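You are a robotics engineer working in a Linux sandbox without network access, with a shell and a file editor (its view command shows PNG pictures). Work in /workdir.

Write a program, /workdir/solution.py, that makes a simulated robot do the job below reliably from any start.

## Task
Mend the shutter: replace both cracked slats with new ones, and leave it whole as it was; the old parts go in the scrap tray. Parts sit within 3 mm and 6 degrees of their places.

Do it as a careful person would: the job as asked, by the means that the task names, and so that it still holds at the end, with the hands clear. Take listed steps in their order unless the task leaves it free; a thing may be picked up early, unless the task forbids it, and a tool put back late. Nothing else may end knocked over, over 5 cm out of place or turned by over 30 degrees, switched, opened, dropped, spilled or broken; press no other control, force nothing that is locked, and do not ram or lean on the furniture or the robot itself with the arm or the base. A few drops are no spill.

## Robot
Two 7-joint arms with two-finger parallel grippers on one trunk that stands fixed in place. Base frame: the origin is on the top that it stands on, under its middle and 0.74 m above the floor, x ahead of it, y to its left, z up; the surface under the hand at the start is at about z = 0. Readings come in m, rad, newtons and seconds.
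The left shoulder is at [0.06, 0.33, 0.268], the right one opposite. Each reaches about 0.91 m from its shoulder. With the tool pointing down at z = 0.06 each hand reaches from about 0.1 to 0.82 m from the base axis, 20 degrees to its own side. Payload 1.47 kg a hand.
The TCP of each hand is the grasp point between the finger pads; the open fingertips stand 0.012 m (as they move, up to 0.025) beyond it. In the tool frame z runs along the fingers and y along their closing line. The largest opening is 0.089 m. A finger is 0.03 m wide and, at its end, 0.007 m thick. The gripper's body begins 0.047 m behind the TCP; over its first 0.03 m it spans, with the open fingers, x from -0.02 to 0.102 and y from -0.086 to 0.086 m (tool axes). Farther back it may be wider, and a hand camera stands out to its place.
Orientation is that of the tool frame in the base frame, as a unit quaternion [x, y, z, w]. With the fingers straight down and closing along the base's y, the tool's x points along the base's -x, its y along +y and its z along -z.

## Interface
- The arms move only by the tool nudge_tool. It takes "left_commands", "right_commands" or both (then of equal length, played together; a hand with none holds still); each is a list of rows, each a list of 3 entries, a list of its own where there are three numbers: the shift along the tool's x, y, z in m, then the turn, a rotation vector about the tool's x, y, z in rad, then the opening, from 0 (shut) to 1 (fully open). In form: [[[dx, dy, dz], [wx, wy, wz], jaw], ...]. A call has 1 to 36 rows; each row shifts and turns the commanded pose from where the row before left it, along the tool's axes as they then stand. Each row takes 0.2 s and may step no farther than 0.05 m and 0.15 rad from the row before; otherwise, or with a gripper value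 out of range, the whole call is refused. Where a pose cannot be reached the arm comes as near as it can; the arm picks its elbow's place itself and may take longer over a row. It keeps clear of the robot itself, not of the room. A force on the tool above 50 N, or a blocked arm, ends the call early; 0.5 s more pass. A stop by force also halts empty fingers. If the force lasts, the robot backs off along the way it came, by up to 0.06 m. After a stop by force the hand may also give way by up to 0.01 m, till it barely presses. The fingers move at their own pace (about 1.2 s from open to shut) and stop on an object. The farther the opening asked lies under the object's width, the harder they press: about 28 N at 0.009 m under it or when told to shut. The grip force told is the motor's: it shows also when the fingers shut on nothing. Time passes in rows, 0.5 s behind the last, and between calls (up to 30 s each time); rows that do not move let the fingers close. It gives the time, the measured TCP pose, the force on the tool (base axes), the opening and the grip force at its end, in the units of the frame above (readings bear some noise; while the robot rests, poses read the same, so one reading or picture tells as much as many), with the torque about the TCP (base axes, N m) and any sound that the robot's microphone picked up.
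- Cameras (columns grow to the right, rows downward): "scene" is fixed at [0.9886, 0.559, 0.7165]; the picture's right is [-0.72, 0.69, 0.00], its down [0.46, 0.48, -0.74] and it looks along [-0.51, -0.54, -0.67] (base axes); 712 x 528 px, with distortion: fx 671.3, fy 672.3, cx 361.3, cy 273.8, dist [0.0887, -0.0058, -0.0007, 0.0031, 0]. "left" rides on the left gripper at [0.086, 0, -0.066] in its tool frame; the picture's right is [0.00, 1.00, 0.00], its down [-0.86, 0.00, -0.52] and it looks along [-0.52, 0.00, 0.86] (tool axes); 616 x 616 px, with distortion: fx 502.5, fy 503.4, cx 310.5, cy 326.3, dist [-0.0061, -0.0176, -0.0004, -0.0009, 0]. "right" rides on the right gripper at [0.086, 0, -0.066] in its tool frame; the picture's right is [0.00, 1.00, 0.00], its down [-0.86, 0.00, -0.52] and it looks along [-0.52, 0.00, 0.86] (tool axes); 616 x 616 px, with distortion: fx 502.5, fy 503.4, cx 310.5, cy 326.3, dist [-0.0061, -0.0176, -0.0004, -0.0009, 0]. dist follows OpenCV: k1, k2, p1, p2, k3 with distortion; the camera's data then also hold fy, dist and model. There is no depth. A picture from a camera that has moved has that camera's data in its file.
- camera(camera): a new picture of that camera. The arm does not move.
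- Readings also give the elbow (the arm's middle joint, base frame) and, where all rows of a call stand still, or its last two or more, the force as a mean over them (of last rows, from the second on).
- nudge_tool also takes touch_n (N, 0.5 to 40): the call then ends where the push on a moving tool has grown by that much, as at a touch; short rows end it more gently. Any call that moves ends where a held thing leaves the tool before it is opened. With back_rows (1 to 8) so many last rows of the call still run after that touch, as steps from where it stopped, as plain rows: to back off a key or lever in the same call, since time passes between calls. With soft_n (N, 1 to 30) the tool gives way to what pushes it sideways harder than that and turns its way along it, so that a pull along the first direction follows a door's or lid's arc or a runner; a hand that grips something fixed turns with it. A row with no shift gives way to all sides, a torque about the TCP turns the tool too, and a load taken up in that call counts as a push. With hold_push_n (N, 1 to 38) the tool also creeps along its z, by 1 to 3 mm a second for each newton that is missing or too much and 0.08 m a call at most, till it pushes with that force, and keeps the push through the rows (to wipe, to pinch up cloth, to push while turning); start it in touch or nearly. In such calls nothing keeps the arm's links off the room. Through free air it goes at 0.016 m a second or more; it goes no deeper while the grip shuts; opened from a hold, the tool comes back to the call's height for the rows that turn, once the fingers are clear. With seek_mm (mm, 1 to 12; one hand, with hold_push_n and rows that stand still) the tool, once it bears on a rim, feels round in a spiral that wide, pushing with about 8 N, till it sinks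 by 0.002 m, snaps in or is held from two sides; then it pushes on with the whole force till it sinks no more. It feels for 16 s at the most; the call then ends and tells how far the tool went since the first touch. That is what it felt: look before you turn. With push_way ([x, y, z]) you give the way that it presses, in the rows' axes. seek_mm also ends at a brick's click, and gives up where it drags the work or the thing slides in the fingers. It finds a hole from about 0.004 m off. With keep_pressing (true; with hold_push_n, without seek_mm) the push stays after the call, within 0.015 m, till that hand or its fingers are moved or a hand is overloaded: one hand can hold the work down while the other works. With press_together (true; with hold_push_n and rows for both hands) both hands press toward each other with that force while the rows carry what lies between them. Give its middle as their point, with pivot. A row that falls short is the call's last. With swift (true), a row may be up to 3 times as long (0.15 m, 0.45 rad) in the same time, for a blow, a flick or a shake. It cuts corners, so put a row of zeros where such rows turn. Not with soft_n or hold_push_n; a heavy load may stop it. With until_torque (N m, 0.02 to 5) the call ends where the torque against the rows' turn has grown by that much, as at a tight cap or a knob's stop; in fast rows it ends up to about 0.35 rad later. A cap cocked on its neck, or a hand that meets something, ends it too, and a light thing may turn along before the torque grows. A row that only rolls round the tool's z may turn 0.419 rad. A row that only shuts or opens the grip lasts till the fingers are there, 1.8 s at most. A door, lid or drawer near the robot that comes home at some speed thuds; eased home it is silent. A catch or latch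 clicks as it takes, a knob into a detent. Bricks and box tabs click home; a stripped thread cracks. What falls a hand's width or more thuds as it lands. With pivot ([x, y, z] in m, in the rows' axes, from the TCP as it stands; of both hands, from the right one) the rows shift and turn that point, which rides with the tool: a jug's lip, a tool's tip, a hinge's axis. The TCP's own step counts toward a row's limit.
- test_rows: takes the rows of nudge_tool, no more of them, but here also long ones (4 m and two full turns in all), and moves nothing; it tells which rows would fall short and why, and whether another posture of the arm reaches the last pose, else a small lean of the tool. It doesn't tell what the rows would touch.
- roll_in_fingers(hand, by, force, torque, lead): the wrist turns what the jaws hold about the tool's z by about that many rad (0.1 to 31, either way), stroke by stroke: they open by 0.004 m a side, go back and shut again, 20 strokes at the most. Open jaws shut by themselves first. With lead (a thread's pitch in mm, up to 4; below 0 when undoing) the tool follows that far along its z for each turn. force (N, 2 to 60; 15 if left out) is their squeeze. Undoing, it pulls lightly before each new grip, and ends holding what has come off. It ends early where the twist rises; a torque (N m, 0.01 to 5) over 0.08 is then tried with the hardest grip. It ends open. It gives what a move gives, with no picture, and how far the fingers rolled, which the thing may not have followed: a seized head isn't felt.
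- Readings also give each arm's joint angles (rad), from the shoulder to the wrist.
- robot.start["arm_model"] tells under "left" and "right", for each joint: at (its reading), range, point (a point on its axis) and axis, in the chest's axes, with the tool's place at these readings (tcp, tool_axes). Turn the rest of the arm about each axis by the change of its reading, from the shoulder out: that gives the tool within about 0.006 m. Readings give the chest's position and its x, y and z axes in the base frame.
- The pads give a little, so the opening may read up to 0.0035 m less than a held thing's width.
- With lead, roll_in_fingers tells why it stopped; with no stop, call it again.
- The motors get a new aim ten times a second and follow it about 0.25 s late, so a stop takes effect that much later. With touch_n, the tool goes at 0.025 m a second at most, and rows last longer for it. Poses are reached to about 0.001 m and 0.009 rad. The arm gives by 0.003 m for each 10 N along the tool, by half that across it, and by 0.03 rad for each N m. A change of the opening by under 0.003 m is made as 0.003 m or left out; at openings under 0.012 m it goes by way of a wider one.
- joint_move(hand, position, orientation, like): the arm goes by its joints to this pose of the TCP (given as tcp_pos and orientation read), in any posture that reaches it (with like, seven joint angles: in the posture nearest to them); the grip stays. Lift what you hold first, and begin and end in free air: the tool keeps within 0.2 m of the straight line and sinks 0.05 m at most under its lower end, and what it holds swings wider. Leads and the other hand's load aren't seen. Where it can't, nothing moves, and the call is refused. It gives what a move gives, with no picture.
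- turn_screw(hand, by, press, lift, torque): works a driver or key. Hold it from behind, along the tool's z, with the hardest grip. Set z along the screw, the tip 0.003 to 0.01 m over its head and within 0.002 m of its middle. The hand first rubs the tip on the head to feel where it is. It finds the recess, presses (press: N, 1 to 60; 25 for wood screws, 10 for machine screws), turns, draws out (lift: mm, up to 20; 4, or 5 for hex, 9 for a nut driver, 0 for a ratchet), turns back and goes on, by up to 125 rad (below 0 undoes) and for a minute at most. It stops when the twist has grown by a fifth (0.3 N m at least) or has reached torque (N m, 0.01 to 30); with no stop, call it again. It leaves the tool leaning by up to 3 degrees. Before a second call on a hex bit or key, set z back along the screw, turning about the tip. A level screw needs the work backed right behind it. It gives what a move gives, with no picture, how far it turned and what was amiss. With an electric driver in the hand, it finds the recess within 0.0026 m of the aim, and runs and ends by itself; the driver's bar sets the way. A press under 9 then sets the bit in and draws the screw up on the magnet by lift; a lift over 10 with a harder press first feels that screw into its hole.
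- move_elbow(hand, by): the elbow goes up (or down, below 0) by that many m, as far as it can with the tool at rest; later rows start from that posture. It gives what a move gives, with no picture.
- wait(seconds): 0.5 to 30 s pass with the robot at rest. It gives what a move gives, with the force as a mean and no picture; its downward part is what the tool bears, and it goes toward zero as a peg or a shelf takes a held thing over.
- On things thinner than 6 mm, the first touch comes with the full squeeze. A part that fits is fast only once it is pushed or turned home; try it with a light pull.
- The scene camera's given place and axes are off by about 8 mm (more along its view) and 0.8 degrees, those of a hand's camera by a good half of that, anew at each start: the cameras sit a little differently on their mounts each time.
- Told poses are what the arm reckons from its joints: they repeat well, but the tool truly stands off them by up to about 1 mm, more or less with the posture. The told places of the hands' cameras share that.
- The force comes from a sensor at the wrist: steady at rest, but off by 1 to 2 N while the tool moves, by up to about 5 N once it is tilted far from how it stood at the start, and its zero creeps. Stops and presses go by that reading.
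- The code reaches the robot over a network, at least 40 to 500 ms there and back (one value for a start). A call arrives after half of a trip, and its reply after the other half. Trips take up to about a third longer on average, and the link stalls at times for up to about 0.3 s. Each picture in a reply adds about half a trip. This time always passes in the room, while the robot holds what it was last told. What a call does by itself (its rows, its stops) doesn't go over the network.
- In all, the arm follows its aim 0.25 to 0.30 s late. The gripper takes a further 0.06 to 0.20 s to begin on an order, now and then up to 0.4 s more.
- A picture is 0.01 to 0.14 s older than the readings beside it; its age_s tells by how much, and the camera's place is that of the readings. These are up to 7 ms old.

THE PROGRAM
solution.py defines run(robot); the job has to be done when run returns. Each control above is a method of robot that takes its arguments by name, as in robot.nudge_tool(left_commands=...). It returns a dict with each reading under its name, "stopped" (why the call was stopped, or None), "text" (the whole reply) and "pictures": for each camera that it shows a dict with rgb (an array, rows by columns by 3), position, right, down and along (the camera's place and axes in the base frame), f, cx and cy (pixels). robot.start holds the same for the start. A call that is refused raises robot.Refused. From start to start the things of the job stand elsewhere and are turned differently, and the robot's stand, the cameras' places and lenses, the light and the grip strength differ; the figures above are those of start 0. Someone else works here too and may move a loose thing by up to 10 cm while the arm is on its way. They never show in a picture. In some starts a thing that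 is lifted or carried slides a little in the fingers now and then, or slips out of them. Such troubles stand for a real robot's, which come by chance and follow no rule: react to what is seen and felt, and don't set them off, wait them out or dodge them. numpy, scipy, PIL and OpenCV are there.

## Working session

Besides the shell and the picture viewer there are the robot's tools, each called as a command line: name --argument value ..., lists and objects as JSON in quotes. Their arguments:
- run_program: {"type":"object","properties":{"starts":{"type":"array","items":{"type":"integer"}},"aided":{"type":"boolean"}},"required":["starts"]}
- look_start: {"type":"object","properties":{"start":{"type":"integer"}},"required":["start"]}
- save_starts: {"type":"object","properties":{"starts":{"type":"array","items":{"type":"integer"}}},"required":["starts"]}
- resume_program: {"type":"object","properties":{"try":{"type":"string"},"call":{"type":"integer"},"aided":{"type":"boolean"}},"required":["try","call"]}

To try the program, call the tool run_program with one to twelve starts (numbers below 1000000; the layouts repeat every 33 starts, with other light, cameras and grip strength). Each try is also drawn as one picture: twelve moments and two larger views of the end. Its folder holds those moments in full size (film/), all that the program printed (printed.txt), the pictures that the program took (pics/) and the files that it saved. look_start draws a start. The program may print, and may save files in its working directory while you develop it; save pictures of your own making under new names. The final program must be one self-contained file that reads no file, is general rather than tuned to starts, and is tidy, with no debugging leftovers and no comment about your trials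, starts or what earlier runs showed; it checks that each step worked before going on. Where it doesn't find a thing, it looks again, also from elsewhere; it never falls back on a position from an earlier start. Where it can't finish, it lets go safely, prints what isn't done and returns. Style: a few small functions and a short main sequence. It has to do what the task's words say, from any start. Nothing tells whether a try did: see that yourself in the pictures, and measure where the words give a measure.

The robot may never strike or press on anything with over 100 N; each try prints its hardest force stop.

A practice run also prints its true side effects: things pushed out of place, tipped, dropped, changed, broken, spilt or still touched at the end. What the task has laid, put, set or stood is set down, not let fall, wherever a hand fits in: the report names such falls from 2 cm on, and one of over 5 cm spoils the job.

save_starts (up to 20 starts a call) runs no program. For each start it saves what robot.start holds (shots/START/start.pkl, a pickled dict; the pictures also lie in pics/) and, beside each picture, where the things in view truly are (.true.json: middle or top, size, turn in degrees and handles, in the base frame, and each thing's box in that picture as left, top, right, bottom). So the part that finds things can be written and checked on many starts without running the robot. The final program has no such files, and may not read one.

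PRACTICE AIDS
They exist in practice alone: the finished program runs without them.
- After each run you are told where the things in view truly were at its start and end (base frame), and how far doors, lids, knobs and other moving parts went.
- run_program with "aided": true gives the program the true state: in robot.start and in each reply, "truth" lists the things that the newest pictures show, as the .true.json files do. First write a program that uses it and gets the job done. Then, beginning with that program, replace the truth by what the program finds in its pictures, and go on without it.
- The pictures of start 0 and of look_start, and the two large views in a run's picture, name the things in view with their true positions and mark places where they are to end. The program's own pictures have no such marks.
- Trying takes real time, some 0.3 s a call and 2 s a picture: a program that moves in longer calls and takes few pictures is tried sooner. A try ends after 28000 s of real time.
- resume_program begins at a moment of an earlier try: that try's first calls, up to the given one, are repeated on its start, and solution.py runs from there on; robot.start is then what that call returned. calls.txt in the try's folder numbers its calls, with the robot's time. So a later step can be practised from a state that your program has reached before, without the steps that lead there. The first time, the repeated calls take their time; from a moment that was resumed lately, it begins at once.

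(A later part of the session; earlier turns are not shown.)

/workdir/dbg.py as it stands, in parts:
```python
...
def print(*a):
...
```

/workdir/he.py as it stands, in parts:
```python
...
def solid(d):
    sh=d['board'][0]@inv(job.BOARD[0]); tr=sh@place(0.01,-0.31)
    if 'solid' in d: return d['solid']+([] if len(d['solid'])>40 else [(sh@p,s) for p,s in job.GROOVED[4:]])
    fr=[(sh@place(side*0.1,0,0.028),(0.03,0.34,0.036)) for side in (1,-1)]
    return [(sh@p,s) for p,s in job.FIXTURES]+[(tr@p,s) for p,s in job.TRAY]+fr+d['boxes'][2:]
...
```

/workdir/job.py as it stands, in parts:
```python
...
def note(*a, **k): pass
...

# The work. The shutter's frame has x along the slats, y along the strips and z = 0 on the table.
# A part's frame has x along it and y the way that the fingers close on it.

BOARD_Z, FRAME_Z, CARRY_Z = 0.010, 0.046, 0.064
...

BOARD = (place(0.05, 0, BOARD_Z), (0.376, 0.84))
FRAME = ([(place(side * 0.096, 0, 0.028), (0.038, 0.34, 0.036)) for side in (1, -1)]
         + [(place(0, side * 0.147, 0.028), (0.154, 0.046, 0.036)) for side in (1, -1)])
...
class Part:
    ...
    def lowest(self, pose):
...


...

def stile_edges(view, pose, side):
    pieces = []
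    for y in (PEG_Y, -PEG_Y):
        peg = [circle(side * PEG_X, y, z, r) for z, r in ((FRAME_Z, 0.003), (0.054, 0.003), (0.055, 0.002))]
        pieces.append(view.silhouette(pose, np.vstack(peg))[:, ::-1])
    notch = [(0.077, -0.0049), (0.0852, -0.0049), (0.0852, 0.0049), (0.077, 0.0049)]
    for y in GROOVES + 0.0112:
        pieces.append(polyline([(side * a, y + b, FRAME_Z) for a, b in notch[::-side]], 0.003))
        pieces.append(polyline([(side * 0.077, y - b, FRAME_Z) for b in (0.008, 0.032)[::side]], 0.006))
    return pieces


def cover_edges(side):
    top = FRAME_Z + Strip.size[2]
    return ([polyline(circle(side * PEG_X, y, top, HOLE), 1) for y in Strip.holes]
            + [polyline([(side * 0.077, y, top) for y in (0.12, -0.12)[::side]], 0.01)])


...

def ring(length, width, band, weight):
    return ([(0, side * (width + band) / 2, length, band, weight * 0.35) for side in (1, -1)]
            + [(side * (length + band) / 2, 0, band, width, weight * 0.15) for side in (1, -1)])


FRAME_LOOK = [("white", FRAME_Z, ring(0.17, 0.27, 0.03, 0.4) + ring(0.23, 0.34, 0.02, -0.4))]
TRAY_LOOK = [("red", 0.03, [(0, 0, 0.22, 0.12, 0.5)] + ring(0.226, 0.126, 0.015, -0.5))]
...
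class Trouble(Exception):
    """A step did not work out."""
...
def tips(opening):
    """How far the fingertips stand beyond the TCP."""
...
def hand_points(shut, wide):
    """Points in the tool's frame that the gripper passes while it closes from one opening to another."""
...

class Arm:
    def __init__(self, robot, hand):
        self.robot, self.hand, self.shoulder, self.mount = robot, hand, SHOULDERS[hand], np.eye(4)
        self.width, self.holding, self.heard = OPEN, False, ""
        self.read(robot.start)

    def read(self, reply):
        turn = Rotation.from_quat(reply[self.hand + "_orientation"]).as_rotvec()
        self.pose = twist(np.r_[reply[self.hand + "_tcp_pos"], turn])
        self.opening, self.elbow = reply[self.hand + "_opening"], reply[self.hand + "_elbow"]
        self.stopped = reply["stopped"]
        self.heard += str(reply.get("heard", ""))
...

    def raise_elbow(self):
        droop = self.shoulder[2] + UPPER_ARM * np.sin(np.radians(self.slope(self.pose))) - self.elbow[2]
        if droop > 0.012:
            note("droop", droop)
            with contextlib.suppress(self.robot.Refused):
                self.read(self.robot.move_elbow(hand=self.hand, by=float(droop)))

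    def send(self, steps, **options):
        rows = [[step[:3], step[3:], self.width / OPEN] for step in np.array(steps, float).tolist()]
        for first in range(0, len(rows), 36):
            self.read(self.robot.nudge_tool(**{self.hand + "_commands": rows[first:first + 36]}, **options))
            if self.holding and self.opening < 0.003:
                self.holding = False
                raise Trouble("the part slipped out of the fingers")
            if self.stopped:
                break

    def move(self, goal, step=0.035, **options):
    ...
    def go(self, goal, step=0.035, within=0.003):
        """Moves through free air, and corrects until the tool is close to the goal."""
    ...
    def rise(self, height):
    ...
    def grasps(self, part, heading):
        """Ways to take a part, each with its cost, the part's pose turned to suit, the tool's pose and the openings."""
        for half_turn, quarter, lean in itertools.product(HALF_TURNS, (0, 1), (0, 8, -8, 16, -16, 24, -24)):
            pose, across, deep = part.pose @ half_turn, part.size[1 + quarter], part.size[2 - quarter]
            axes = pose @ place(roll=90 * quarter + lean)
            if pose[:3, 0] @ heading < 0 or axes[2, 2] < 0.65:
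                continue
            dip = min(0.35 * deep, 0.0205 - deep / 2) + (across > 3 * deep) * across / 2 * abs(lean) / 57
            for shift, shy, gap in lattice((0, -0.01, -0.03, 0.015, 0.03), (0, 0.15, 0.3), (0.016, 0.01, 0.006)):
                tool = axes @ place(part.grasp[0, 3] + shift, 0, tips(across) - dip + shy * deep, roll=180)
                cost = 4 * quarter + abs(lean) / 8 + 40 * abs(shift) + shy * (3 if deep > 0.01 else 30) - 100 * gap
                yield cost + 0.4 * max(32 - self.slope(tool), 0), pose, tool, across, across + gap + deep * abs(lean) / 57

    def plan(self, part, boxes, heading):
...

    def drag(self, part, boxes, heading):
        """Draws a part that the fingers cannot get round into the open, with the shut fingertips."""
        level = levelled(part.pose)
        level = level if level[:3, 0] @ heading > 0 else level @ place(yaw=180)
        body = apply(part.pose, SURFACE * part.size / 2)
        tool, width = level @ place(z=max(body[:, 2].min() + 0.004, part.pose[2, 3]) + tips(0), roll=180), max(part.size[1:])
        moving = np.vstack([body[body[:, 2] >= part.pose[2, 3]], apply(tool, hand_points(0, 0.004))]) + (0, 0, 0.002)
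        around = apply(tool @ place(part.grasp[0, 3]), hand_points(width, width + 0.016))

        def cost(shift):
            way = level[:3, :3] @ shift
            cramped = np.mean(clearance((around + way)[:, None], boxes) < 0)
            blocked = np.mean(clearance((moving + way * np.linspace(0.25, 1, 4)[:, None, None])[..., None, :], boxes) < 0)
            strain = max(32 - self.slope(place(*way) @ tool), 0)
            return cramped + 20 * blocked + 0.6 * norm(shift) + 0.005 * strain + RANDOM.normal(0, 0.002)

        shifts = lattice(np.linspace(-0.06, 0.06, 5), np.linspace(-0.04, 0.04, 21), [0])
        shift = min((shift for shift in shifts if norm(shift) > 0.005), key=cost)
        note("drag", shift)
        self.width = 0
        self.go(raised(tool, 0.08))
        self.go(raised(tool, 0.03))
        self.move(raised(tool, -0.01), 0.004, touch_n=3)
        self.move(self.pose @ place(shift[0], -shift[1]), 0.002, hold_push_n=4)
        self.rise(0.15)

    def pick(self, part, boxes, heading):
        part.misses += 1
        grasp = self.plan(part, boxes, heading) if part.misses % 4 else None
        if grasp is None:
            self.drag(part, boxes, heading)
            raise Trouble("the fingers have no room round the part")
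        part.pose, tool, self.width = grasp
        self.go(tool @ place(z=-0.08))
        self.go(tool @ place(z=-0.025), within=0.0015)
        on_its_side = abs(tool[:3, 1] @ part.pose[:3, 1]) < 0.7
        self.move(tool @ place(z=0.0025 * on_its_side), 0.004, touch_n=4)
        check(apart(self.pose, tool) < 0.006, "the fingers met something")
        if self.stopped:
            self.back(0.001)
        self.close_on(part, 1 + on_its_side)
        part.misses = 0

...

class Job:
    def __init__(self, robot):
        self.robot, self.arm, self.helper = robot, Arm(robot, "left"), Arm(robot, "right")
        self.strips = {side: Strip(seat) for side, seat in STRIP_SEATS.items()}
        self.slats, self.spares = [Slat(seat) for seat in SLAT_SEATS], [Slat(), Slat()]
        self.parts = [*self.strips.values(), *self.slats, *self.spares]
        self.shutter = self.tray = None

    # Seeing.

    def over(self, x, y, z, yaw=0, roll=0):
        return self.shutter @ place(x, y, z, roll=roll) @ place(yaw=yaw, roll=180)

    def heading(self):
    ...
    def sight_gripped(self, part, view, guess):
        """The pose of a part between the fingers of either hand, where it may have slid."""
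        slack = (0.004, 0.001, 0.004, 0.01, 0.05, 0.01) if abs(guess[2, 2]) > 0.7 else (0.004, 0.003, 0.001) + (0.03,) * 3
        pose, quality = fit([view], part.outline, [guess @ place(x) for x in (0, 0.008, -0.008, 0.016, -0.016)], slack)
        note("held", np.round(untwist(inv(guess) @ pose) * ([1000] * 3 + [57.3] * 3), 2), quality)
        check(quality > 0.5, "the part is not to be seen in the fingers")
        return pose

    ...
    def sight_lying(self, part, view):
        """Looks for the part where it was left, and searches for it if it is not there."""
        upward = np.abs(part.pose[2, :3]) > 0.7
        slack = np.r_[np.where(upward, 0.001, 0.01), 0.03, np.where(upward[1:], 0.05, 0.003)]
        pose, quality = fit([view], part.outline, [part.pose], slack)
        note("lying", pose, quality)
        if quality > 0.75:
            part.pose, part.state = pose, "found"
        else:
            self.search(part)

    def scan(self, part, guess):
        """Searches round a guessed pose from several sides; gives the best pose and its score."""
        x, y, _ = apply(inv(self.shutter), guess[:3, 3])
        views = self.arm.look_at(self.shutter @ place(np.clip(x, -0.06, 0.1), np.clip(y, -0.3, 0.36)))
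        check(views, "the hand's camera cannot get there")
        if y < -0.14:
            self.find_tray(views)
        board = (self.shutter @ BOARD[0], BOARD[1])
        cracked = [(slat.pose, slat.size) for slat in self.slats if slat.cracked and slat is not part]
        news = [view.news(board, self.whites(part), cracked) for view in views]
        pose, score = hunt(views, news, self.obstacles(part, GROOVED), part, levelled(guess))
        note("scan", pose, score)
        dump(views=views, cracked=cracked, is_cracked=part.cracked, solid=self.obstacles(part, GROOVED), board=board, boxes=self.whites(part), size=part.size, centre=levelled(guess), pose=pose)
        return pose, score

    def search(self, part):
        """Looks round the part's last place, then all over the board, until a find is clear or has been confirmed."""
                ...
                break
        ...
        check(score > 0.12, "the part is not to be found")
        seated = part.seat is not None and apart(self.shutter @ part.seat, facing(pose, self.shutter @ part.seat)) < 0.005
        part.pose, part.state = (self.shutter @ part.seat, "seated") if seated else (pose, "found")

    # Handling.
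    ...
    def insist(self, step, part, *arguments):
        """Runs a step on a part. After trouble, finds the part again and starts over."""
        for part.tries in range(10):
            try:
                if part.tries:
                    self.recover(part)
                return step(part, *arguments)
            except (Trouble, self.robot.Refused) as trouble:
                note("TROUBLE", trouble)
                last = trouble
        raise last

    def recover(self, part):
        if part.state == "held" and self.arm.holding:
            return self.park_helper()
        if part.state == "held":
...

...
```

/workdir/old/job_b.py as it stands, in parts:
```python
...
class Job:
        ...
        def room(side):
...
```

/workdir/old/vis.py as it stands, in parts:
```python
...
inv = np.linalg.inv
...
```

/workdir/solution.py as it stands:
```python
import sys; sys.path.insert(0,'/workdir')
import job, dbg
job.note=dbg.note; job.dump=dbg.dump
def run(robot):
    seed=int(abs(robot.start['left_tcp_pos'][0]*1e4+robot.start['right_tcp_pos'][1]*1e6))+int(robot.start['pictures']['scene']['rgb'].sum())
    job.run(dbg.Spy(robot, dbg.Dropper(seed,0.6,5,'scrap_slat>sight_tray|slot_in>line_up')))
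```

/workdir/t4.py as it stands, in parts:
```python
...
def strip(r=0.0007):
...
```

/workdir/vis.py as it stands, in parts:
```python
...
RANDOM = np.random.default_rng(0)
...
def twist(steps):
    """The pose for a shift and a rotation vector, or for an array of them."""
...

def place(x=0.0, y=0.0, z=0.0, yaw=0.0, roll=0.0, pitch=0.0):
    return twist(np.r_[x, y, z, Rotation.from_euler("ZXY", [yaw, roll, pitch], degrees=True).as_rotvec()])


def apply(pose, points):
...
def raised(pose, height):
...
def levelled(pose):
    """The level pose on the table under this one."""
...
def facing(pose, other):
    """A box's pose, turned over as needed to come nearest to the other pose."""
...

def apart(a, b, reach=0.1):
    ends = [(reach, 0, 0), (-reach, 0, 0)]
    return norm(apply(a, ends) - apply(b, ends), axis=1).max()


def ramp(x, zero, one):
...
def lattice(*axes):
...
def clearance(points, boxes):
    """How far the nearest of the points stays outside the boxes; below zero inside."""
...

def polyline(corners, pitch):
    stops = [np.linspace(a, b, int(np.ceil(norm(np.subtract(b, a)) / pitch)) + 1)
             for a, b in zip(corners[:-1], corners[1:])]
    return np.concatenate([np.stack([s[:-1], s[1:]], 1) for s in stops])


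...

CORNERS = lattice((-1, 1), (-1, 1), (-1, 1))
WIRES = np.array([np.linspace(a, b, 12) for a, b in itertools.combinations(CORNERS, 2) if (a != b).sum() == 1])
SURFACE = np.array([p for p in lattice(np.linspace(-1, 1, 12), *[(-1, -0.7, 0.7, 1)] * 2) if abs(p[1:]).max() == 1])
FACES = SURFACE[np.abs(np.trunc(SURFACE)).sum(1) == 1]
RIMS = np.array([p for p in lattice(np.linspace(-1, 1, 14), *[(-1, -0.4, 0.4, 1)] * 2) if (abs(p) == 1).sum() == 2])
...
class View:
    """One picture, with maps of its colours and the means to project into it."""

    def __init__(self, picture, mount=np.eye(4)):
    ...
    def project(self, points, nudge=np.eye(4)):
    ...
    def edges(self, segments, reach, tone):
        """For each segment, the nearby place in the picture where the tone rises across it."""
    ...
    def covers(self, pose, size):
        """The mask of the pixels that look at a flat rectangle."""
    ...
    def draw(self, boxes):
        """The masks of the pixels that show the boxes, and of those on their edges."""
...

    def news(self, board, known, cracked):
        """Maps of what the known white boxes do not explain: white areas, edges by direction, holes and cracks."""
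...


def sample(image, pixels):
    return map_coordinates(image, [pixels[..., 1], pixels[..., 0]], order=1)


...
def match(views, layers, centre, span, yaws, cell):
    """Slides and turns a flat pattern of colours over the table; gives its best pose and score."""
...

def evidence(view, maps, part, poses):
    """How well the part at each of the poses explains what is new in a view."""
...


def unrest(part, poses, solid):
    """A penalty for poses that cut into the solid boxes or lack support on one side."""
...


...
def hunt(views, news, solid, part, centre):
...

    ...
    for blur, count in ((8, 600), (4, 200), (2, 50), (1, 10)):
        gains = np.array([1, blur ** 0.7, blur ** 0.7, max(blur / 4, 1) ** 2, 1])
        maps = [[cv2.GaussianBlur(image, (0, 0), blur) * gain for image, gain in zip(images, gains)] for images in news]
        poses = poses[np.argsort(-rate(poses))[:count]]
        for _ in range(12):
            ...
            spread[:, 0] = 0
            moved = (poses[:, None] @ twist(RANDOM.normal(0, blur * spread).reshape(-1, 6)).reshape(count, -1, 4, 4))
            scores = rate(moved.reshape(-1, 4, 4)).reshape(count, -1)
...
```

```bash
cd /workdir && sed -i "s/dbg.Dropper(.*)))/dbg.Dropper(seed,0.4,4,'scrap_slat>sight_tray|slot_in>line_up|peg_on>line_up|remove_strip>go')))/" solution.py; tail -1 solution.py
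```

```text
    job.run(dbg.Spy(robot, dbg.Dropper(seed,0.4,4,'scrap_slat>sight_tray|slot_in>line_up|peg_on>line_up|remove_strip>go')))
```

run_program --starts '[8,13,16,21,26]' --aided true

```text
start 8: the program ran to its end; ended at 314 s after 178 calls; force stops 0; side effects: none; picture: runs/022_start8/film.png
truly, at the start (base frame, m): shutter slat middle [0.485, -0.04, 0.03], turned 90.0 degrees; shutter slat middle [0.485, 0.0, 0.03], turned 90.0 degrees; shutter slat middle [0.495, 0.33, 0.032], turned -174.0 degrees; shutter slat middle [0.495, 0.39, 0.032], turned -174.0 degrees; shutter slat middle [0.485, 0.12, 0.03], turned 90.0 degrees; shutter slat middle [0.485, 0.16, 0.03], turned 90.0 degrees; cover strip middle [0.574, 0.06, 0.053], turned 90.0 degrees; cover strip middle [0.396, 0.06, 0.053], turned 90.0 degrees; cracked slat middle [0.485, 0.04, 0.03], turned 90.0 degrees; cracked slat middle [0.485, 0.08, 0.03], turned 90.0 degrees; scrap tray top [0.495, -0.25, 0.014], turned 90.0 degrees; shutter frame middle [0.483, 0.06, 0.033], turned 90.0 degrees; shutter leaflet middle [0.22, -0.042, 0.133], turned 89.0 degrees; shutter work board middle [0.505, 0.06, 0.014], turned 90.0 degrees; scrap tray middle [0.495, -0.25, 0.023], turned 90.0 degrees
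truly, at the end (base frame, m): shutter slat middle [0.486, -0.04, 0.029], turned 90.0 degrees; shutter slat middle [0.486, 0.0, 0.029], turned 90.0 degrees; shutter slat middle [0.487, 0.08, 0.029], turned 90.0 degrees; shutter slat middle [0.487, 0.04, 0.029], turned 90.0 degrees; shutter slat middle [0.486, 0.12, 0.029], turned 90.0 degrees; shutter slat middle [0.486, 0.16, 0.029], turned 90.0 degrees; cover strip middle [0.575, 0.06, 0.053], turned 90.0 degrees; cover strip middle [0.397, 0.06, 0.053], turned 90.0 degrees; cracked slat middle [0.477, -0.272, 0.018], turned 90.0 degrees; cracked slat middle [0.493, -0.227, 0.018], turned 90.0 degrees; scrap tray top [0.496, -0.252, 0.014], turned 90.0 degrees; shutter frame middle [0.484, 0.06, 0.033], turned 90.0 degrees; shutter work board middle [0.505, 0.06, 0.014], turned 90.0 degrees; shutter leaflet middle [0.22, -0.042, 0.133], turned 89.0 degrees; scrap tray middle [0.496, -0.252, 0.023], turned 90.0 degrees
Done: both cracked slats are replaced and lie in the scrap tray, and the cover strips are back on.

start 13: the program ran to its end; ended at 628 s after 317 calls; force stops 0; side effects: none; picture: runs/022_start13/film.png
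truly, at the start (base frame, m): shutter slat middle [0.485, -0.04, 0.03], turned 90.0 degrees; shutter slat middle [0.485, 0.0, 0.03], turned 90.0 degrees; shutter slat middle [0.495, 0.33, 0.032], turned -174.0 degrees; shutter slat middle [0.495, 0.39, 0.032], turned -174.0 degrees; shutter slat middle [0.485, 0.12, 0.03], turned 90.0 degrees; shutter slat middle [0.485, 0.16, 0.03], turned 90.0 degrees; cover strip middle [0.574, 0.06, 0.053], turned 90.0 degrees; cover strip middle [0.396, 0.06, 0.053], turned 90.0 degrees; cracked slat middle [0.485, 0.04, 0.03], turned 90.0 degrees; cracked slat middle [0.485, 0.08, 0.03], turned 90.0 degrees; scrap tray top [0.495, -0.25, 0.014], turned 90.0 degrees; shutter frame middle [0.483, 0.06, 0.033], turned 90.0 degrees; shutter work board middle [0.505, 0.06, 0.014], turned 90.0 degrees; shutter leaflet middle [0.211, 0.048, 0.133], turned 92.0 degrees; scrap tray middle [0.495, -0.25, 0.023], turned 90.0 degrees
truly, at the end (base frame, m): shutter slat middle [0.486, -0.04, 0.029], turned 90.0 degrees; shutter slat middle [0.486, 0.0, 0.029], turned 90.0 degrees; shutter slat middle [0.486, 0.08, 0.029], turned 90.0 degrees; shutter slat middle [0.486, 0.04, 0.029], turned 90.0 degrees; shutter slat middle [0.486, 0.12, 0.029], turned 90.0 degrees; shutter slat middle [0.486, 0.16, 0.029], turned 90.0 degrees; cover strip middle [0.575, 0.06, 0.053], turned 90.0 degrees; cover strip middle [0.397, 0.06, 0.053], turned 90.0 degrees; cracked slat middle [0.483, -0.275, 0.018], turned 90.0 degrees; cracked slat middle [0.478, -0.23, 0.018], turned 90.0 degrees; scrap tray top [0.496, -0.251, 0.014], turned 90.0 degrees; shutter frame middle [0.484, 0.06, 0.033], turned 90.0 degrees; shutter work board middle [0.505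, 0.06, 0.014], turned 90.0 degrees; shutter leaflet middle [0.211, 0.048, 0.133], turned 92.0 degrees; scrap tray middle [0.496, -0.251, 0.023], turned 90.0 degrees
Done: both cracked slats are replaced and lie in the scrap tray, and the cover strips are back on.

start 16: the program ran to its end; ended at 574 s after 287 calls; force stops 0; side effects: none; picture: runs/022_start16/film.png
truly, at the start (base frame, m): shutter slat middle [0.485, -0.04, 0.03], turned 90.0 degrees; shutter slat middle [0.485, 0.0, 0.03], turned 90.0 degrees; shutter slat middle [0.495, 0.33, 0.032], turned -174.0 degrees; shutter slat middle [0.495, 0.39, 0.032], turned -174.0 degrees; shutter slat middle [0.485, 0.12, 0.03], turned 90.0 degrees; shutter slat middle [0.485, 0.16, 0.03], turned 90.0 degrees; cover strip middle [0.574, 0.06, 0.053], turned 90.0 degrees; cover strip middle [0.396, 0.06, 0.053], turned 90.0 degrees; cracked slat middle [0.485, 0.04, 0.03], turned 90.0 degrees; cracked slat middle [0.485, 0.08, 0.03], turned 90.0 degrees; scrap tray top [0.495, -0.25, 0.014], turned 90.0 degrees; scrap tray middle [0.495, -0.25, 0.023], turned 90.0 degrees; shutter frame middle [0.483, 0.06, 0.033], turned 90.0 degrees; shutter work board middle [0.505, 0.06, 0.014], turned 90.0 degrees; shutter leaflet middle [0.198, 0.066, 0.133], turned 90.0 degrees
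truly, at the end (base frame, m): shutter slat middle [0.486, -0.04, 0.029], turned 90.0 degrees; shutter slat middle [0.486, 0.0, 0.029], turned 90.0 degrees; shutter slat middle [0.486, 0.08, 0.029], turned 90.0 degrees; shutter slat middle [0.485, 0.04, 0.029], turned 90.0 degrees; shutter slat middle [0.486, 0.12, 0.029], turned 90.0 degrees; shutter slat middle [0.486, 0.16, 0.029], turned 90.0 degrees; cover strip middle [0.575, 0.06, 0.053], turned 90.0 degrees; cover strip middle [0.397, 0.06, 0.053], turned 90.0 degrees; cracked slat middle [0.484, -0.272, 0.018], turned 90.0 degrees; cracked slat middle [0.487, -0.223, 0.018], turned -90.0 degrees; scrap tray top [0.495, -0.248, 0.014], turned 89.0 degrees; shutter frame middle [0.484, 0.06, 0.033], turned 90.0 degrees; shutter work board middle [0.505, 0.06, 0.014], turned 90.0 degrees; shutter leaflet middle [0.198, 0.066, 0.133], turned 90.0 degrees; scrap tray middle [0.495, -0.248, 0.023], turned 89.0 degrees
Done: both cracked slats are replaced and lie in the scrap tray, and the cover strips are back on.

start 21: the program ran to its end; ended at 740 s after 376 calls; force stops 0; side effects: none; picture: runs/022_start21/film.png
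truly, at the start (base frame, m): shutter slat middle [0.385, -0.088, 0.029], turned 45.0 degrees; shutter slat middle [0.414, -0.06, 0.029], turned 45.0 degrees; shutter slat middle [0.654, 0.166, 0.032], turned 141.0 degrees; shutter slat middle [0.697, 0.209, 0.032], turned 141.0 degrees; shutter slat middle [0.499, 0.025, 0.029], turned 45.0 degrees; shutter slat middle [0.527, 0.054, 0.03], turned 45.0 degrees; cover strip middle [0.519, -0.08, 0.053], turned 45.0 degrees; cover strip middle [0.393, 0.045, 0.053], turned 45.0 degrees; cracked slat middle [0.442, -0.032, 0.029], turned 45.0 degrees; cracked slat middle [0.47, -0.003, 0.029], turned 45.0 degrees; scrap tray top [0.244, -0.244, 0.014], turned 45.0 degrees; shutter frame middle [0.455, -0.016, 0.033], turned 45.0 degrees; shutter work board middle [0.47, -0.032, 0.014], turned 45.0 degrees; scrap tray middle [0.244, -0.244, 0.023], turned 45.0 degrees
truly, at the end (base frame, m): shutter slat middle [0.386, -0.089, 0.029], turned 45.0 degrees; shutter slat middle [0.414, -0.061, 0.029], turned 45.0 degrees; shutter slat middle [0.471, -0.004, 0.029], turned 45.0 degrees; shutter slat middle [0.443, -0.032, 0.029], turned 45.0 degrees; shutter slat middle [0.5, 0.024, 0.029], turned 45.0 degrees; shutter slat middle [0.527, 0.053, 0.029], turned 45.0 degrees; cover strip middle [0.52, -0.081, 0.053], turned 45.0 degrees; cover strip middle [0.394, 0.045, 0.053], turned 45.0 degrees; cracked slat middle [0.225, -0.252, 0.018], turned -133.0 degrees; cracked slat middle [0.258, -0.218, 0.018], turned -135.0 degrees; scrap tray top [0.246, -0.241, 0.014], turned 44.0 degrees; shutter frame middle [0.455, -0.016, 0.033], turned 45.0 degrees; shutter work board middle [0.471, -0.032, 0.014], turned 45.0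 degrees; scrap tray middle [0.246, -0.241, 0.023], turned 44.0 degrees
Done: both cracked slats are replaced and lie in the scrap tray, and the cover strips are back on.

start 26: the program ran to its end; ended at 467 s after 243 calls; force stops 0; side effects: none; picture: runs/022_start26/film.png
truly, at the start (base frame, m): shutter slat middle [0.385, -0.018, 0.03], turned 45.0 degrees; shutter slat middle [0.414, 0.011, 0.03], turned 45.0 degrees; shutter slat middle [0.654, 0.237, 0.032], turned 141.0 degrees; shutter slat middle [0.696, 0.279, 0.032], turned 141.0 degrees; shutter slat middle [0.499, 0.096, 0.03], turned 45.0 degrees; shutter slat middle [0.527, 0.124, 0.03], turned 45.0 degrees; cover strip middle [0.519, -0.01, 0.053], turned 45.0 degrees; cover strip middle [0.393, 0.116, 0.053], turned 45.0 degrees; cracked slat middle [0.442, 0.039, 0.03], turned 45.0 degrees; cracked slat middle [0.47, 0.067, 0.03], turned 45.0 degrees; scrap tray top [0.244, -0.173, 0.014], turned 45.0 degrees; shutter leaflet middle [0.276, 0.296, 0.133], turned 44.0 degrees; shutter frame middle [0.454, 0.055, 0.033], turned 45.0 degrees; shutter work board middle [0.47, 0.039, 0.014], turned 45.0 degrees; scrap tray middle [0.244, -0.173, 0.023], turned 45.0 degrees
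truly, at the end (base frame, m): shutter slat middle [0.385, -0.018, 0.029], turned 45.0 degrees; shutter slat middle [0.414, 0.01, 0.029], turned 45.0 degrees; shutter slat middle [0.47, 0.067, 0.029], turned 45.0 degrees; shutter slat middle [0.443, 0.038, 0.029], turned 45.0 degrees; shutter slat middle [0.499, 0.095, 0.029], turned 45.0 degrees; shutter slat middle [0.527, 0.123, 0.029], turned 45.0 degrees; cover strip middle [0.52, -0.01, 0.053], turned 45.0 degrees; cover strip middle [0.394, 0.116, 0.053], turned 45.0 degrees; cracked slat middle [0.227, -0.179, 0.018], turned -135.0 degrees; cracked slat middle [0.255, -0.149, 0.018], turned 44.0 degrees; scrap tray top [0.245, -0.173, 0.014], turned 45.0 degrees; shutter frame middle [0.455, 0.054, 0.033], turned 45.0 degrees; shutter work board middle [0.471, 0.039, 0.014], turned 45.0 degrees; scrap tray middle [0.245, -0.173, 0.023], turned 45.0 degrees; shutter leaflet middle [0.276, 0.296, 0.133], turned 44.0 degrees
Done: both cracked slats are replaced and lie in the scrap tray, and the cover strips are back on.
```

```bash
cd /workdir; ./ev '022_*' 130 | sed 's/ ypr=\[[^]]*\]//; s/# plan left -1.600 \[[^]]*\] [0-9.]*//' | grep -v "^ *$\|^Done\|^ slip"
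```

```text
== 022_start13
 DROP remove_strip>go 8 of 12
 TRUE cover strip [0.45,0.205,0.056] yaw 38.0 tilt 9 
 # scan [0.4502 0.2064 0.0559] 1.162
 DROP remove_strip>go 2 of 5
 TRUE cover strip [0.46,0.267,0.022] yaw 4.0 tilt 90 
 # scan [0.4598 0.2675 0.022 ] 1.151
 # plan left 2.400 [-0. 15.8 20.5 90. -0. -0. ] 0.029
 85 r t=181 remove_strip>regrasp>grip>jaws p=[0.4821,-0.0715,0.1439] f=[-0.4,-0.3,-0.2] o=0.0244 
 DROP fit_slat>slot_in>line_up>go 4 of 9
 TRUE shutter slat [0.488,0.192,0.05] yaw -90.0 tilt 180 
 # scan [0.4874 0.1931 0.049 ] 0.716
 # scan [0.4855 0.1929 0.0487] 0.432
 # plan left 2.400 [0. 20. 22. 90. 0. -0.] 0.052
156 r t=333 fit_slat>regrasp>grip>jaws p=[0.4842,-0.0137,0.1377] f=[0.2,-0.4,-0.2] o=0.007 
 DROP fit_strip>peg_on>line_up>go 3 of 12
 TRUE cover strip [0.464,0.218,0.055] yaw 36.0 tilt 171 
 # scan [0.4636 0.2188 0.0543] 1.596
 # scan [0.4635 0.2189 0.0535] 1.538
273 l t=555 fit_strip>fetch>lift>back p=[0.6393,0.0997,0.0829] f=[0.0,-0.4,-0.3] o=0.0 STOP (left hand): the held thing left the t
 TRUE cover strip [0.397,0.06,0.054] yaw 90.0 tilt 180 
 # scan [0.6391 0.0598 0.0164] 2.562
== 022_start16
 DROP scrap_slat>sight_tray>go 8 of 9
 TRUE cracked slat [0.508,-0.172,0.014] yaw -90.0 tilt 180 
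 # scan [0.5083 -0.1712 0.0132] 1.638
 # plan right 12
 # drag [0. 0.02 0. ]
 # TROUBLE the fingers have no room round the part
 TRUE cracked slat [0.51,-0.152,0.013] yaw -90.0 tilt 180 
 # scan [0.5099 -0.1519 0.0134] 1.787
 # plan right 3.000 [-0. 20. 22. 90. 0. -0.] 0.046
 DROP fit_slat>slot_in>line_up>go 0 of 6
 TRUE shutter slat [0.493,0.296,0.024] yaw 90.0 tilt 46 
 # scan [0.493 0.2967 0.0237] 0.987
 # scan [0.4927 0.2967 0.024 ] 1.135
 DROP fit_strip>peg_on>line_up>go 1 of 3
 TRUE cover strip [0.62,0.061,0.022] yaw 89.0 tilt 90 
 # scan [0.62 0.0607 0.0211] 1.297
 # scan [0.6202 0.061 0.0211] 1.390
 # plan left 12
 # drag [0. -0.016 0. ]
 # TROUBLE the fingers have no room round the part
 TRUE cover strip [0.639,0.061,0.017] yaw 89.0 tilt 180 
 # scan [0.6387 0.0605 0.0155] 2.698
== 022_start21
 DROP scrap_slat>sight_tray>go 6 of 7
 TRUE cracked slat [0.304,-0.192,0.014] yaw -135.0 tilt 180 
 # scan [0.3037 -0.1924 0.0168] 1.607
 # plan right 12
 # drag [0. 0.02 0. ]
 # TROUBLE the fingers have no room round the part
 TRUE cracked slat [0.316,-0.181,0.013] yaw -135.0 tilt 180 
 # scan [0.3148 -0.1814 0.0142] 1.680
 # plan right 4.922 [0. 20. 22. 90. -0. -0.] 0.042
 # TROUBLE the fingers met something
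 TRUE cracked slat [0.362,-0.208,0.014] yaw -135.0 tilt 180 
 # scan [0.3621 -0.2092 0.0159] 1.596
 # plan right 12
 # drag [0. -0.008 0. ]
 # TROUBLE the fingers have no room round the part
 TRUE cracked slat [0.359,-0.214,0.013] yaw -135.0 tilt 180 
 # scan [0.3579 -0.2141 0.0138] 1.705
 # drag [0.03 -0.004 0. ]
 # TROUBLE the fingers have no room round the part
 TRUE cracked slat [0.376,-0.236,0.013] yaw -135.0 tilt 180 
 # scan [0.3751 -0.2363 0.0147] 1.636
 # plan right 3.000 [-0. 20. 22. 90. 0. 0.] 0.046
 # plan left -1.200 [-10. -0. 0.1 0. 0. -0. ] 0.023
 DROP scrap_slat>sight_tray>go 8 of 9
 TRUE cracked slat [0.297,-0.185,0.014] yaw -135.0 tilt 180 
 # scan [0.296 -0.1847 0.0135] 1.486
 # plan right 12
 # drag [0. 0.02 0. ]
 # TROUBLE the fingers have no room round the part
 TRUE cracked slat [0.31,-0.173,0.013] yaw -135.0 tilt 180 
 # scan [0.309 -0.1731 0.0141] 1.592
 # plan right 3.462 [0. 20. 22. 90. -0. 0.] 0.042
 TRUE scrap tray [0.246,-0.241,0.023] yaw 44.0 tilt 0 [0.01,0.035]
 DROP fit_slat>slot_in>line_up>go 5 of 6
 TRUE shutter slat [0.484,0.009,0.05] yaw -135.0 tilt 180 
 # scan [0.4835 0.008 0.0494] 1.119
 # plan left 2.400 [0. 20. 22. 90. 0. 0.] 0.052
274 r t=602 fit_slat>regrasp>grip>jaws p=[0.4546,-0.0928,0.1396] f=[1.3,-0.3,1.0] o=0.0071 
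in(0.0 -0.7 8.6) in(0.0 0.0 8.1) # plan left 0.852 [-0. -3.2 -2.2 -8. -0. 0. ] 0.042
== 022_start26
 DROP remove_strip>go 1 of 2
 TRUE cover strip [0.567,-0.061,0.017] yaw 53.0 tilt 180 
 # scan [0.5664 -0.061 0.0166] 2.583
 DROP remove_strip>go 11 of 12
 TRUE cover strip [0.615,0.213,0.017] yaw -41.0 tilt 180 
 # scan [0.6147 0.2125 0.0171] 2.420
 DROP scrap_slat>sight_tray>go 1 of 7
 TRUE cracked slat [0.409,-0.001,0.05] yaw -138.0 tilt 180 
 # scan [0.4104 0.0018 0.0501] 0.809
 # scan [0.4109 0.0027 0.05 ] 0.684
 # plan right 2.400 [-0. 20. 22. 90. 0. 0.] 0.052
== 022_start8
```

```bash
cd /workdir && cat > build.py <<'E'
import re
HEAD='''"""Mends a louvred shutter: takes off its two cover strips, swaps the cracked slats and snaps the strips back on.

Every part is measured with the hand's camera before it is taken and before it is set in. A part that has
slipped or been moved is searched for, picked up from wherever it lies, and its step is begun again.
"""
import contextlib
'''
v=open('vis.py').read(); j=open('job.py').read()
j=j[j.index('\n\n# The work.'):]
j=''.join(l for l in j.splitlines(True) if not re.match(r'\s*(note|dump)\(',l))
src=HEAD+v+j
open('final.py','w').write(src)
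for n,l in enumerate(src.splitlines(),1):
    if len(l)>120: print(n,len(l),l.strip()[:70])
print(len(src.splitlines()),'lines')
E
python build.py; python -m pyflakes final.py 2>&1 | head
```

```text
189 125 pale = ramp(self.warm, wood - 0.05, wood - 0.11) * np.maximum(ramp(sel
286 129 crack = lattice(np.linspace(-0.05, 0.05, 9), [part.size[1] / 2], (-0.0
585 122 yield cost + 0.4 * max(32 - self.slope(tool), 0), pose, tool, across, 
603 125 tool, width = level @ place(z=max(body[:, 2].min() + 0.004, part.pose[
610 122 blocked = np.mean(clearance((moving + way * np.linspace(0.25, 1, 4)[:,
764 122 slack = (0.004, 0.001, 0.004, 0.01, 0.05, 0.01) if abs(guess[2, 2]) > 
811 122 seated = part.seat is not None and apart(self.shutter @ part.seat, fac
1061 lines
python3.13: No module named pyflakes
```

```bash
cd /workdir && cp vis.py old/vis_d.py && cp job.py old/job_d.py && python - <<'E'
s=open('vis.py').read()
def rep(a,b):
    global s
    assert s.count(a)==1,(s.count(a),a)
    s=s.replace(a,b)
rep('''def place(x=0.0, y=0.0, z=0.0, yaw=0.0, roll=0.0, pitch=0.0):
''','''def place(x=0.0, y=0.0, z=0.0, yaw=0.0, roll=0.0, pitch=0.0):
    """The pose for a position in metres and for angles in degrees."""
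''')
rep('''def apart(a, b, reach=0.1):
    ends = [(reach, 0, 0), (-reach, 0, 0)]
''','''def apart(a, b):
    """The gap between two poses, measured at the ends of a rod along their x."""
    ends = [(0.1, 0, 0), (-0.1, 0, 0)]
''')
rep('''def polyline(corners, pitch):
''','''def polyline(corners, pitch):
    """Cuts the line through the corners into segments no longer than the pitch."""
''')
rep('''CORNERS = lattice((-1, 1), (-1, 1), (-1, 1))
''','''# Points of the cube from -1 to 1: its corners, its edges as lines, its long sides, their faces, and its edges.
CORNERS = lattice((-1, 1), (-1, 1), (-1, 1))
''')
rep('''    """One picture, with maps of its colours and the means to project into it."""
''','''    """One picture, with maps of its colours and of where the fingers leave it clear."""
''')
old=s[s.index("    def news(self"):s.index("\n\ndef sample(")]
rep(old,'''    def pale(self, board, covered):
        """The map of white parts on the board, judged by the colours that wood and known parts have in this light."""
        inside = np.maximum(self.covers(*board), covered)
        wood = np.percentile(np.r_[self.warm[inside * self.wood > 0.9], 0.38], 40)
        white = np.median(np.r_[self.ruddy[(covered * self.white > 0.9) & (self.blue < 0.7)], 0.02])
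        not_green = np.maximum(ramp(self.ruddy, white - 0.04, white - 0.025), covered)
        return inside * not_green * ramp(self.warm, wood - 0.05, wood - 0.11)

    def news(self, board, known, cracked):
        """Maps of what the known white boxes do not explain: white areas, edges by direction, holes and cracks."""
        covered, drawn = self.draw(known)
        pale, tone = self.pale(board, covered), cv2.GaussianBlur(np.log(self.blue + 0.1), (0, 0), 1)
        down, right = np.gradient(tone - 0.8 * cv2.GaussianBlur(tone, (0, 0), 3))
        slope, turn = np.hypot(down, right), 2 * np.arctan2(down, right)
        edge = ramp(slope, 0.003, 0.015) * (slope / (cv2.dilate(slope, np.ones((9, 9))) + 1e-6)) ** 2
        area = pale * (2 - np.maximum(covered, drawn) - 2 * edge * ramp(slope, 0.007, 0.025)) - 1
        edge *= cv2.dilate(pale, np.ones((5, 5))) * (1 - drawn)
        spot = np.min([cv2.morphologyEx(tone, cv2.MORPH_BLACKHAT, np.uint8(line))
                       for line in (np.ones((1, 27)), np.ones((27, 1)), np.eye(21), np.eye(21)[::-1])], 0)
        stain = cv2.erode(covered, np.ones((7, 7))) * (1 - self.draw(cracked)[0]) * (1 - pale)
        return self.clear * np.float32([area, edge * np.cos(turn), edge * np.sin(turn), ramp(spot, 0.3, 0.7), stain])
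''')
old=s[s.index("def evidence("):s.index("def unrest(")]
rep(old,'''def edge_evidence(view, cosine, sine, part, poses):
    """How well the edges in a view follow the visible edges of the part at each of the poses."""
    core, outward = part.size / 2 - part.radius, np.trunc(RIMS)
    rays = (apply(inv(poses), [view.eye]) - RIMS * core) * outward
    bulge = (np.abs(rays).sum(-1, keepdims=True) - np.abs(rays)) * outward
    points = RIMS * core + part.radius * bulge / norm(bulge, axis=-1, keepdims=True)
    here, ahead = (view.project(apply(poses, points + step * (outward == 0))) for step in (0, 0.001))
    turn, shown = 2 * np.arctan2(*(ahead - here).T[::-1]).T, ramp(rays.max(-1), 0, 0.03)
    return -(shown * (sample(cosine, here) * np.cos(turn) + sample(sine, here) * np.sin(turn))).mean(1)


def evidence(view, maps, part, poses):
    """How well the part at each of the poses explains what is new in a view."""
    def under(image, points):
        return sample(image, view.project(apply(poses, points)))

    area, cosine, sine, spot, stain = maps
    eyes = apply(inv(poses), [view.eye])
    eyes /= norm(eyes, axis=-1, keepdims=True)
    shown = np.maximum(eyes * np.trunc(FACES), 0) @ (0, part.size[2], part.size[1]) / max(part.size[1:])
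    score = 4 * (shown * under(area, FACES * (part.size - part.radius) / 2)).mean(1)
    for x, side in lattice(part.holes, (1, -1)):
        score += 0.4 * (ramp(side * eyes[..., 2], 0.1, 0.4) * under(spot, [(x, 0, side * part.size[2] / 2)]))[:, 0]
    if part.cracked:
        crack = lattice(np.linspace(-0.05, 0.05, 9), [0], (-0.002, 0.002)) + np.sign(eyes) * part.size * (0, 0.5, 0)
        score += np.abs(eyes[:, 0, 1]) * under(stain, crack).mean(1)
    return score + 3 * edge_evidence(view, cosine, sine, part, poses)


''')
rep('''        gains = np.array([1, blur ** 0.7, blur ** 0.7, max(blur / 4, 1) ** 2, 1])
        maps = [[cv2.GaussianBlur(image, (0, 0), blur) * gain for image, gain in zip(images, gains)] for images in news]
''','''        gains = (1, blur ** 0.7, blur ** 0.7, max(blur / 4, 1) ** 2, 1)
        maps = [[cv2.GaussianBlur(image, (0, 0), blur) * gain for image, gain in zip(images, gains)] for images in news]
''')
rep("moved = (poses[:, None] @ twist(RANDOM.normal(0, blur * spread).reshape(-1, 6)).reshape(count, -1, 4, 4))","moved = poses[:, None] @ twist(RANDOM.normal(0, blur * spread).reshape(-1, 6)).reshape(count, -1, 4, 4)")
open('vis.py','w').write(s)

s=open('job.py').read()
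rep('''BOARD = (place(0.05''','''# Boxes that the fingers and loose parts stay out of; those of the tray are in its own frame.
BOARD = (place(0.05''') if False else None
rep('''BOARD = (place(0.05, 0, BOARD_Z), (0.376, 0.84))
FRAME''','''SEARCH_AREA = (place(0.05, 0, BOARD_Z), (0.376, 0.84))

# Boxes: the frame plain and with its grooves; the table, board, pegs, corner blocks and rack; the tray.
FRAME''')
rep("board = (self.shutter @ BOARD[0], BOARD[1])","board = (self.shutter @ SEARCH_AREA[0], SEARCH_AREA[1])")
rep('''FRAME_LOOK = [''','''# Looks from above: layers of a colour, a height and weighted rectangles.
FRAME_LOOK = [''')
rep('''def stile_edges(view, pose, side):
''','''def stile_edges(view, pose, side):
    """The pegs and groove mouths of a bare side of the frame."""
''')
rep('''def cover_edges(side):
''','''def cover_edges(side):
    """The holes and the inner edge of a strip in its seat."""
''')
rep('''def ring(length, width, band, weight):
''','''def ring(length, width, band, weight):
    """Four weighted rectangles round an opening."""
''')
rep('''                yield cost + 0.4 * max(32 - self.slope(tool), 0), pose, tool, across, across + gap + deep * abs(lean) / 57
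''','''                yield cost + 0.4 * self.strain(tool), pose, tool, across, across + gap + deep * abs(lean) / 57
''')
rep('''    def raise_elbow(self):
''','''    def strain(self, tool):
        return max(32 - self.slope(tool), 0)

    def raise_elbow(self):
''')
old=s[s.index("    def drag(self"):s.index("    def pick(self")]
rep(old,'''    def way_out(self, part, tool, boxes):
        """The level shift, in the axes of a tool above it, that brings a part to where the fingers have room."""
        body, width = apply(part.pose, SURFACE * part.size / 2), max(part.size[1:])
        moving = np.vstack([body[body[:, 2] >= part.pose[2, 3]], apply(tool, hand_points(0, 0.004))]) + (0, 0, 0.002)
        around = apply(tool @ place(part.grasp[0, 3]), hand_points(width, width + 0.016))

        def share_inside(points):
            return np.mean(clearance(points[..., None, :], boxes) < 0)

        def cost(shift):
            way = tool[:3, :3] @ shift
            blocked = share_inside(moving + way * np.linspace(0.25, 1, 4)[:, None, None])
            effort = 0.6 * norm(shift) + 0.005 * self.strain(place(*way) @ tool)
            return share_inside(around + way) + 20 * blocked + effort + RANDOM.normal(0, 0.002)

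        shifts = lattice(np.linspace(-0.06, 0.06, 5), np.linspace(-0.04, 0.04, 21), [0])
        return min((shift for shift in shifts if norm(shift) > 0.005), key=cost)

    def drag(self, part, boxes, heading):
        """Draws a part that the fingers cannot get round into the open, with the shut fingertips."""
        level = levelled(part.pose)
        level = level if level[:3, 0] @ heading > 0 else level @ place(yaw=180)
        tool = level @ place(z=max(part.lowest(part.pose) + 0.004, part.pose[2, 3]) + tips(0), roll=180)
        shift, self.width = self.way_out(part, tool, boxes), 0
        note("drag", shift)
        self.go(raised(tool, 0.08))
        self.go(raised(tool, 0.03))
        self.move(raised(tool, -0.01), 0.004, touch_n=3)
        self.move(self.pose @ place(*shift), 0.002, hold_push_n=4)
        self.rise(0.15)

''')
rep('''    def pick(self, part, boxes, heading):
''','''    def pick(self, part, boxes, heading):
        """Grips a part that lies loose; one that leaves no room or keeps being missed is shifted first."""
''')
rep('''        slack = (0.004, 0.001, 0.004, 0.01, 0.05, 0.01) if abs(guess[2, 2]) > 0.7 else (0.004, 0.003, 0.001) + (0.03,) * 3
''','''        upright = abs(guess[2, 2]) > 0.7
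        slack = (0.004, 0.001, 0.004, 0.01, 0.05, 0.01) if upright else (0.004, 0.003, 0.001, 0.03, 0.03, 0.03)
''')
rep('''        seated = part.seat is not None and apart(self.shutter @ part.seat, facing(pose, self.shutter @ part.seat)) < 0.005
        part.pose, part.state = (self.shutter @ part.seat, "seated") if seated else (pose, "found")
''','''        part.pose, part.state = pose, "found"
        if part.seat is not None:
            seat = self.shutter @ part.seat
            if apart(seat, facing(pose, seat)) < 0.005:
                part.pose, part.state = seat, "seated"
''')
rep('''        for part.tries in range(10):
            try:
                if part.tries:
                    self.recover(part)
                return step(part, *arguments)
            except (Trouble, self.robot.Refused) as trouble:
                note("TROUBLE", trouble)
                last = trouble
        raise last
''','''        for part.tries in range(12):
            try:
                if part.tries:
                    self.recover(part)
                return step(part, *arguments)
            except (Trouble, self.robot.Refused) as trouble:
                note("TROUBLE", trouble)
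                print(f"Trouble in {step.__name__}: {trouble}.")
        raise Trouble(f"{step.__name__} keeps failing")
''')
rep('''    def recover(self, part):
''','''    def recover(self, part):
        """Frees the hands, unless the left one still holds the part, and finds the part again."""
''')
rep('''class Arm:
''','''class Arm:
    """One arm with its gripper and camera."""

''')
rep('''class Job:
''','''class Job:
    """What is known of the shutter and its parts, and the steps that mend it."""

''')
rep('''    def send(self, steps, **options):
''','''    def send(self, steps, **options):
        """Plays steps of the tool, and notices when a held part has gone."""
''')
rep('''    def over(self, x, y, z, yaw=0, roll=0):
''','''    def over(self, x, y, z, yaw=0, roll=0):
        """The pose of a tool that points down at a place in the shutter's frame."""
''')
open('job.py','w').write(s)
E
sed -i 's/job.BOARD\[0\]/job.SEARCH_AREA[0]/' he.py; python build.py; export OMP_NUM_THREADS=1; python he.py "021_start10/h(236)|021_start8/h(206)|016_start7/h056|021_start17/h181" | cut -c5- | sed 's/slat  //; s/yaw 0 //; s/  */ /g'; cp final.py solution.py; grep -n "note\|dump" solution.py
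```

```text
1100 lines
start7/h056 strip off 43 z 57 score 0.84 err [0. 1. 1.] yaw -0 tilt 2/2 
start10/h236 off 25 z 50 C score 0.99 err [ 1. -3. 0.] tilt 0/0 
start17/h181 off 4 z 50 score 0.52 err [-1. -2. 9.] tilt 40/0 BAD
start8/h206 off 44 z 45 C score 0.49 err [ 1. -0. -1.] tilt 52/55 
```

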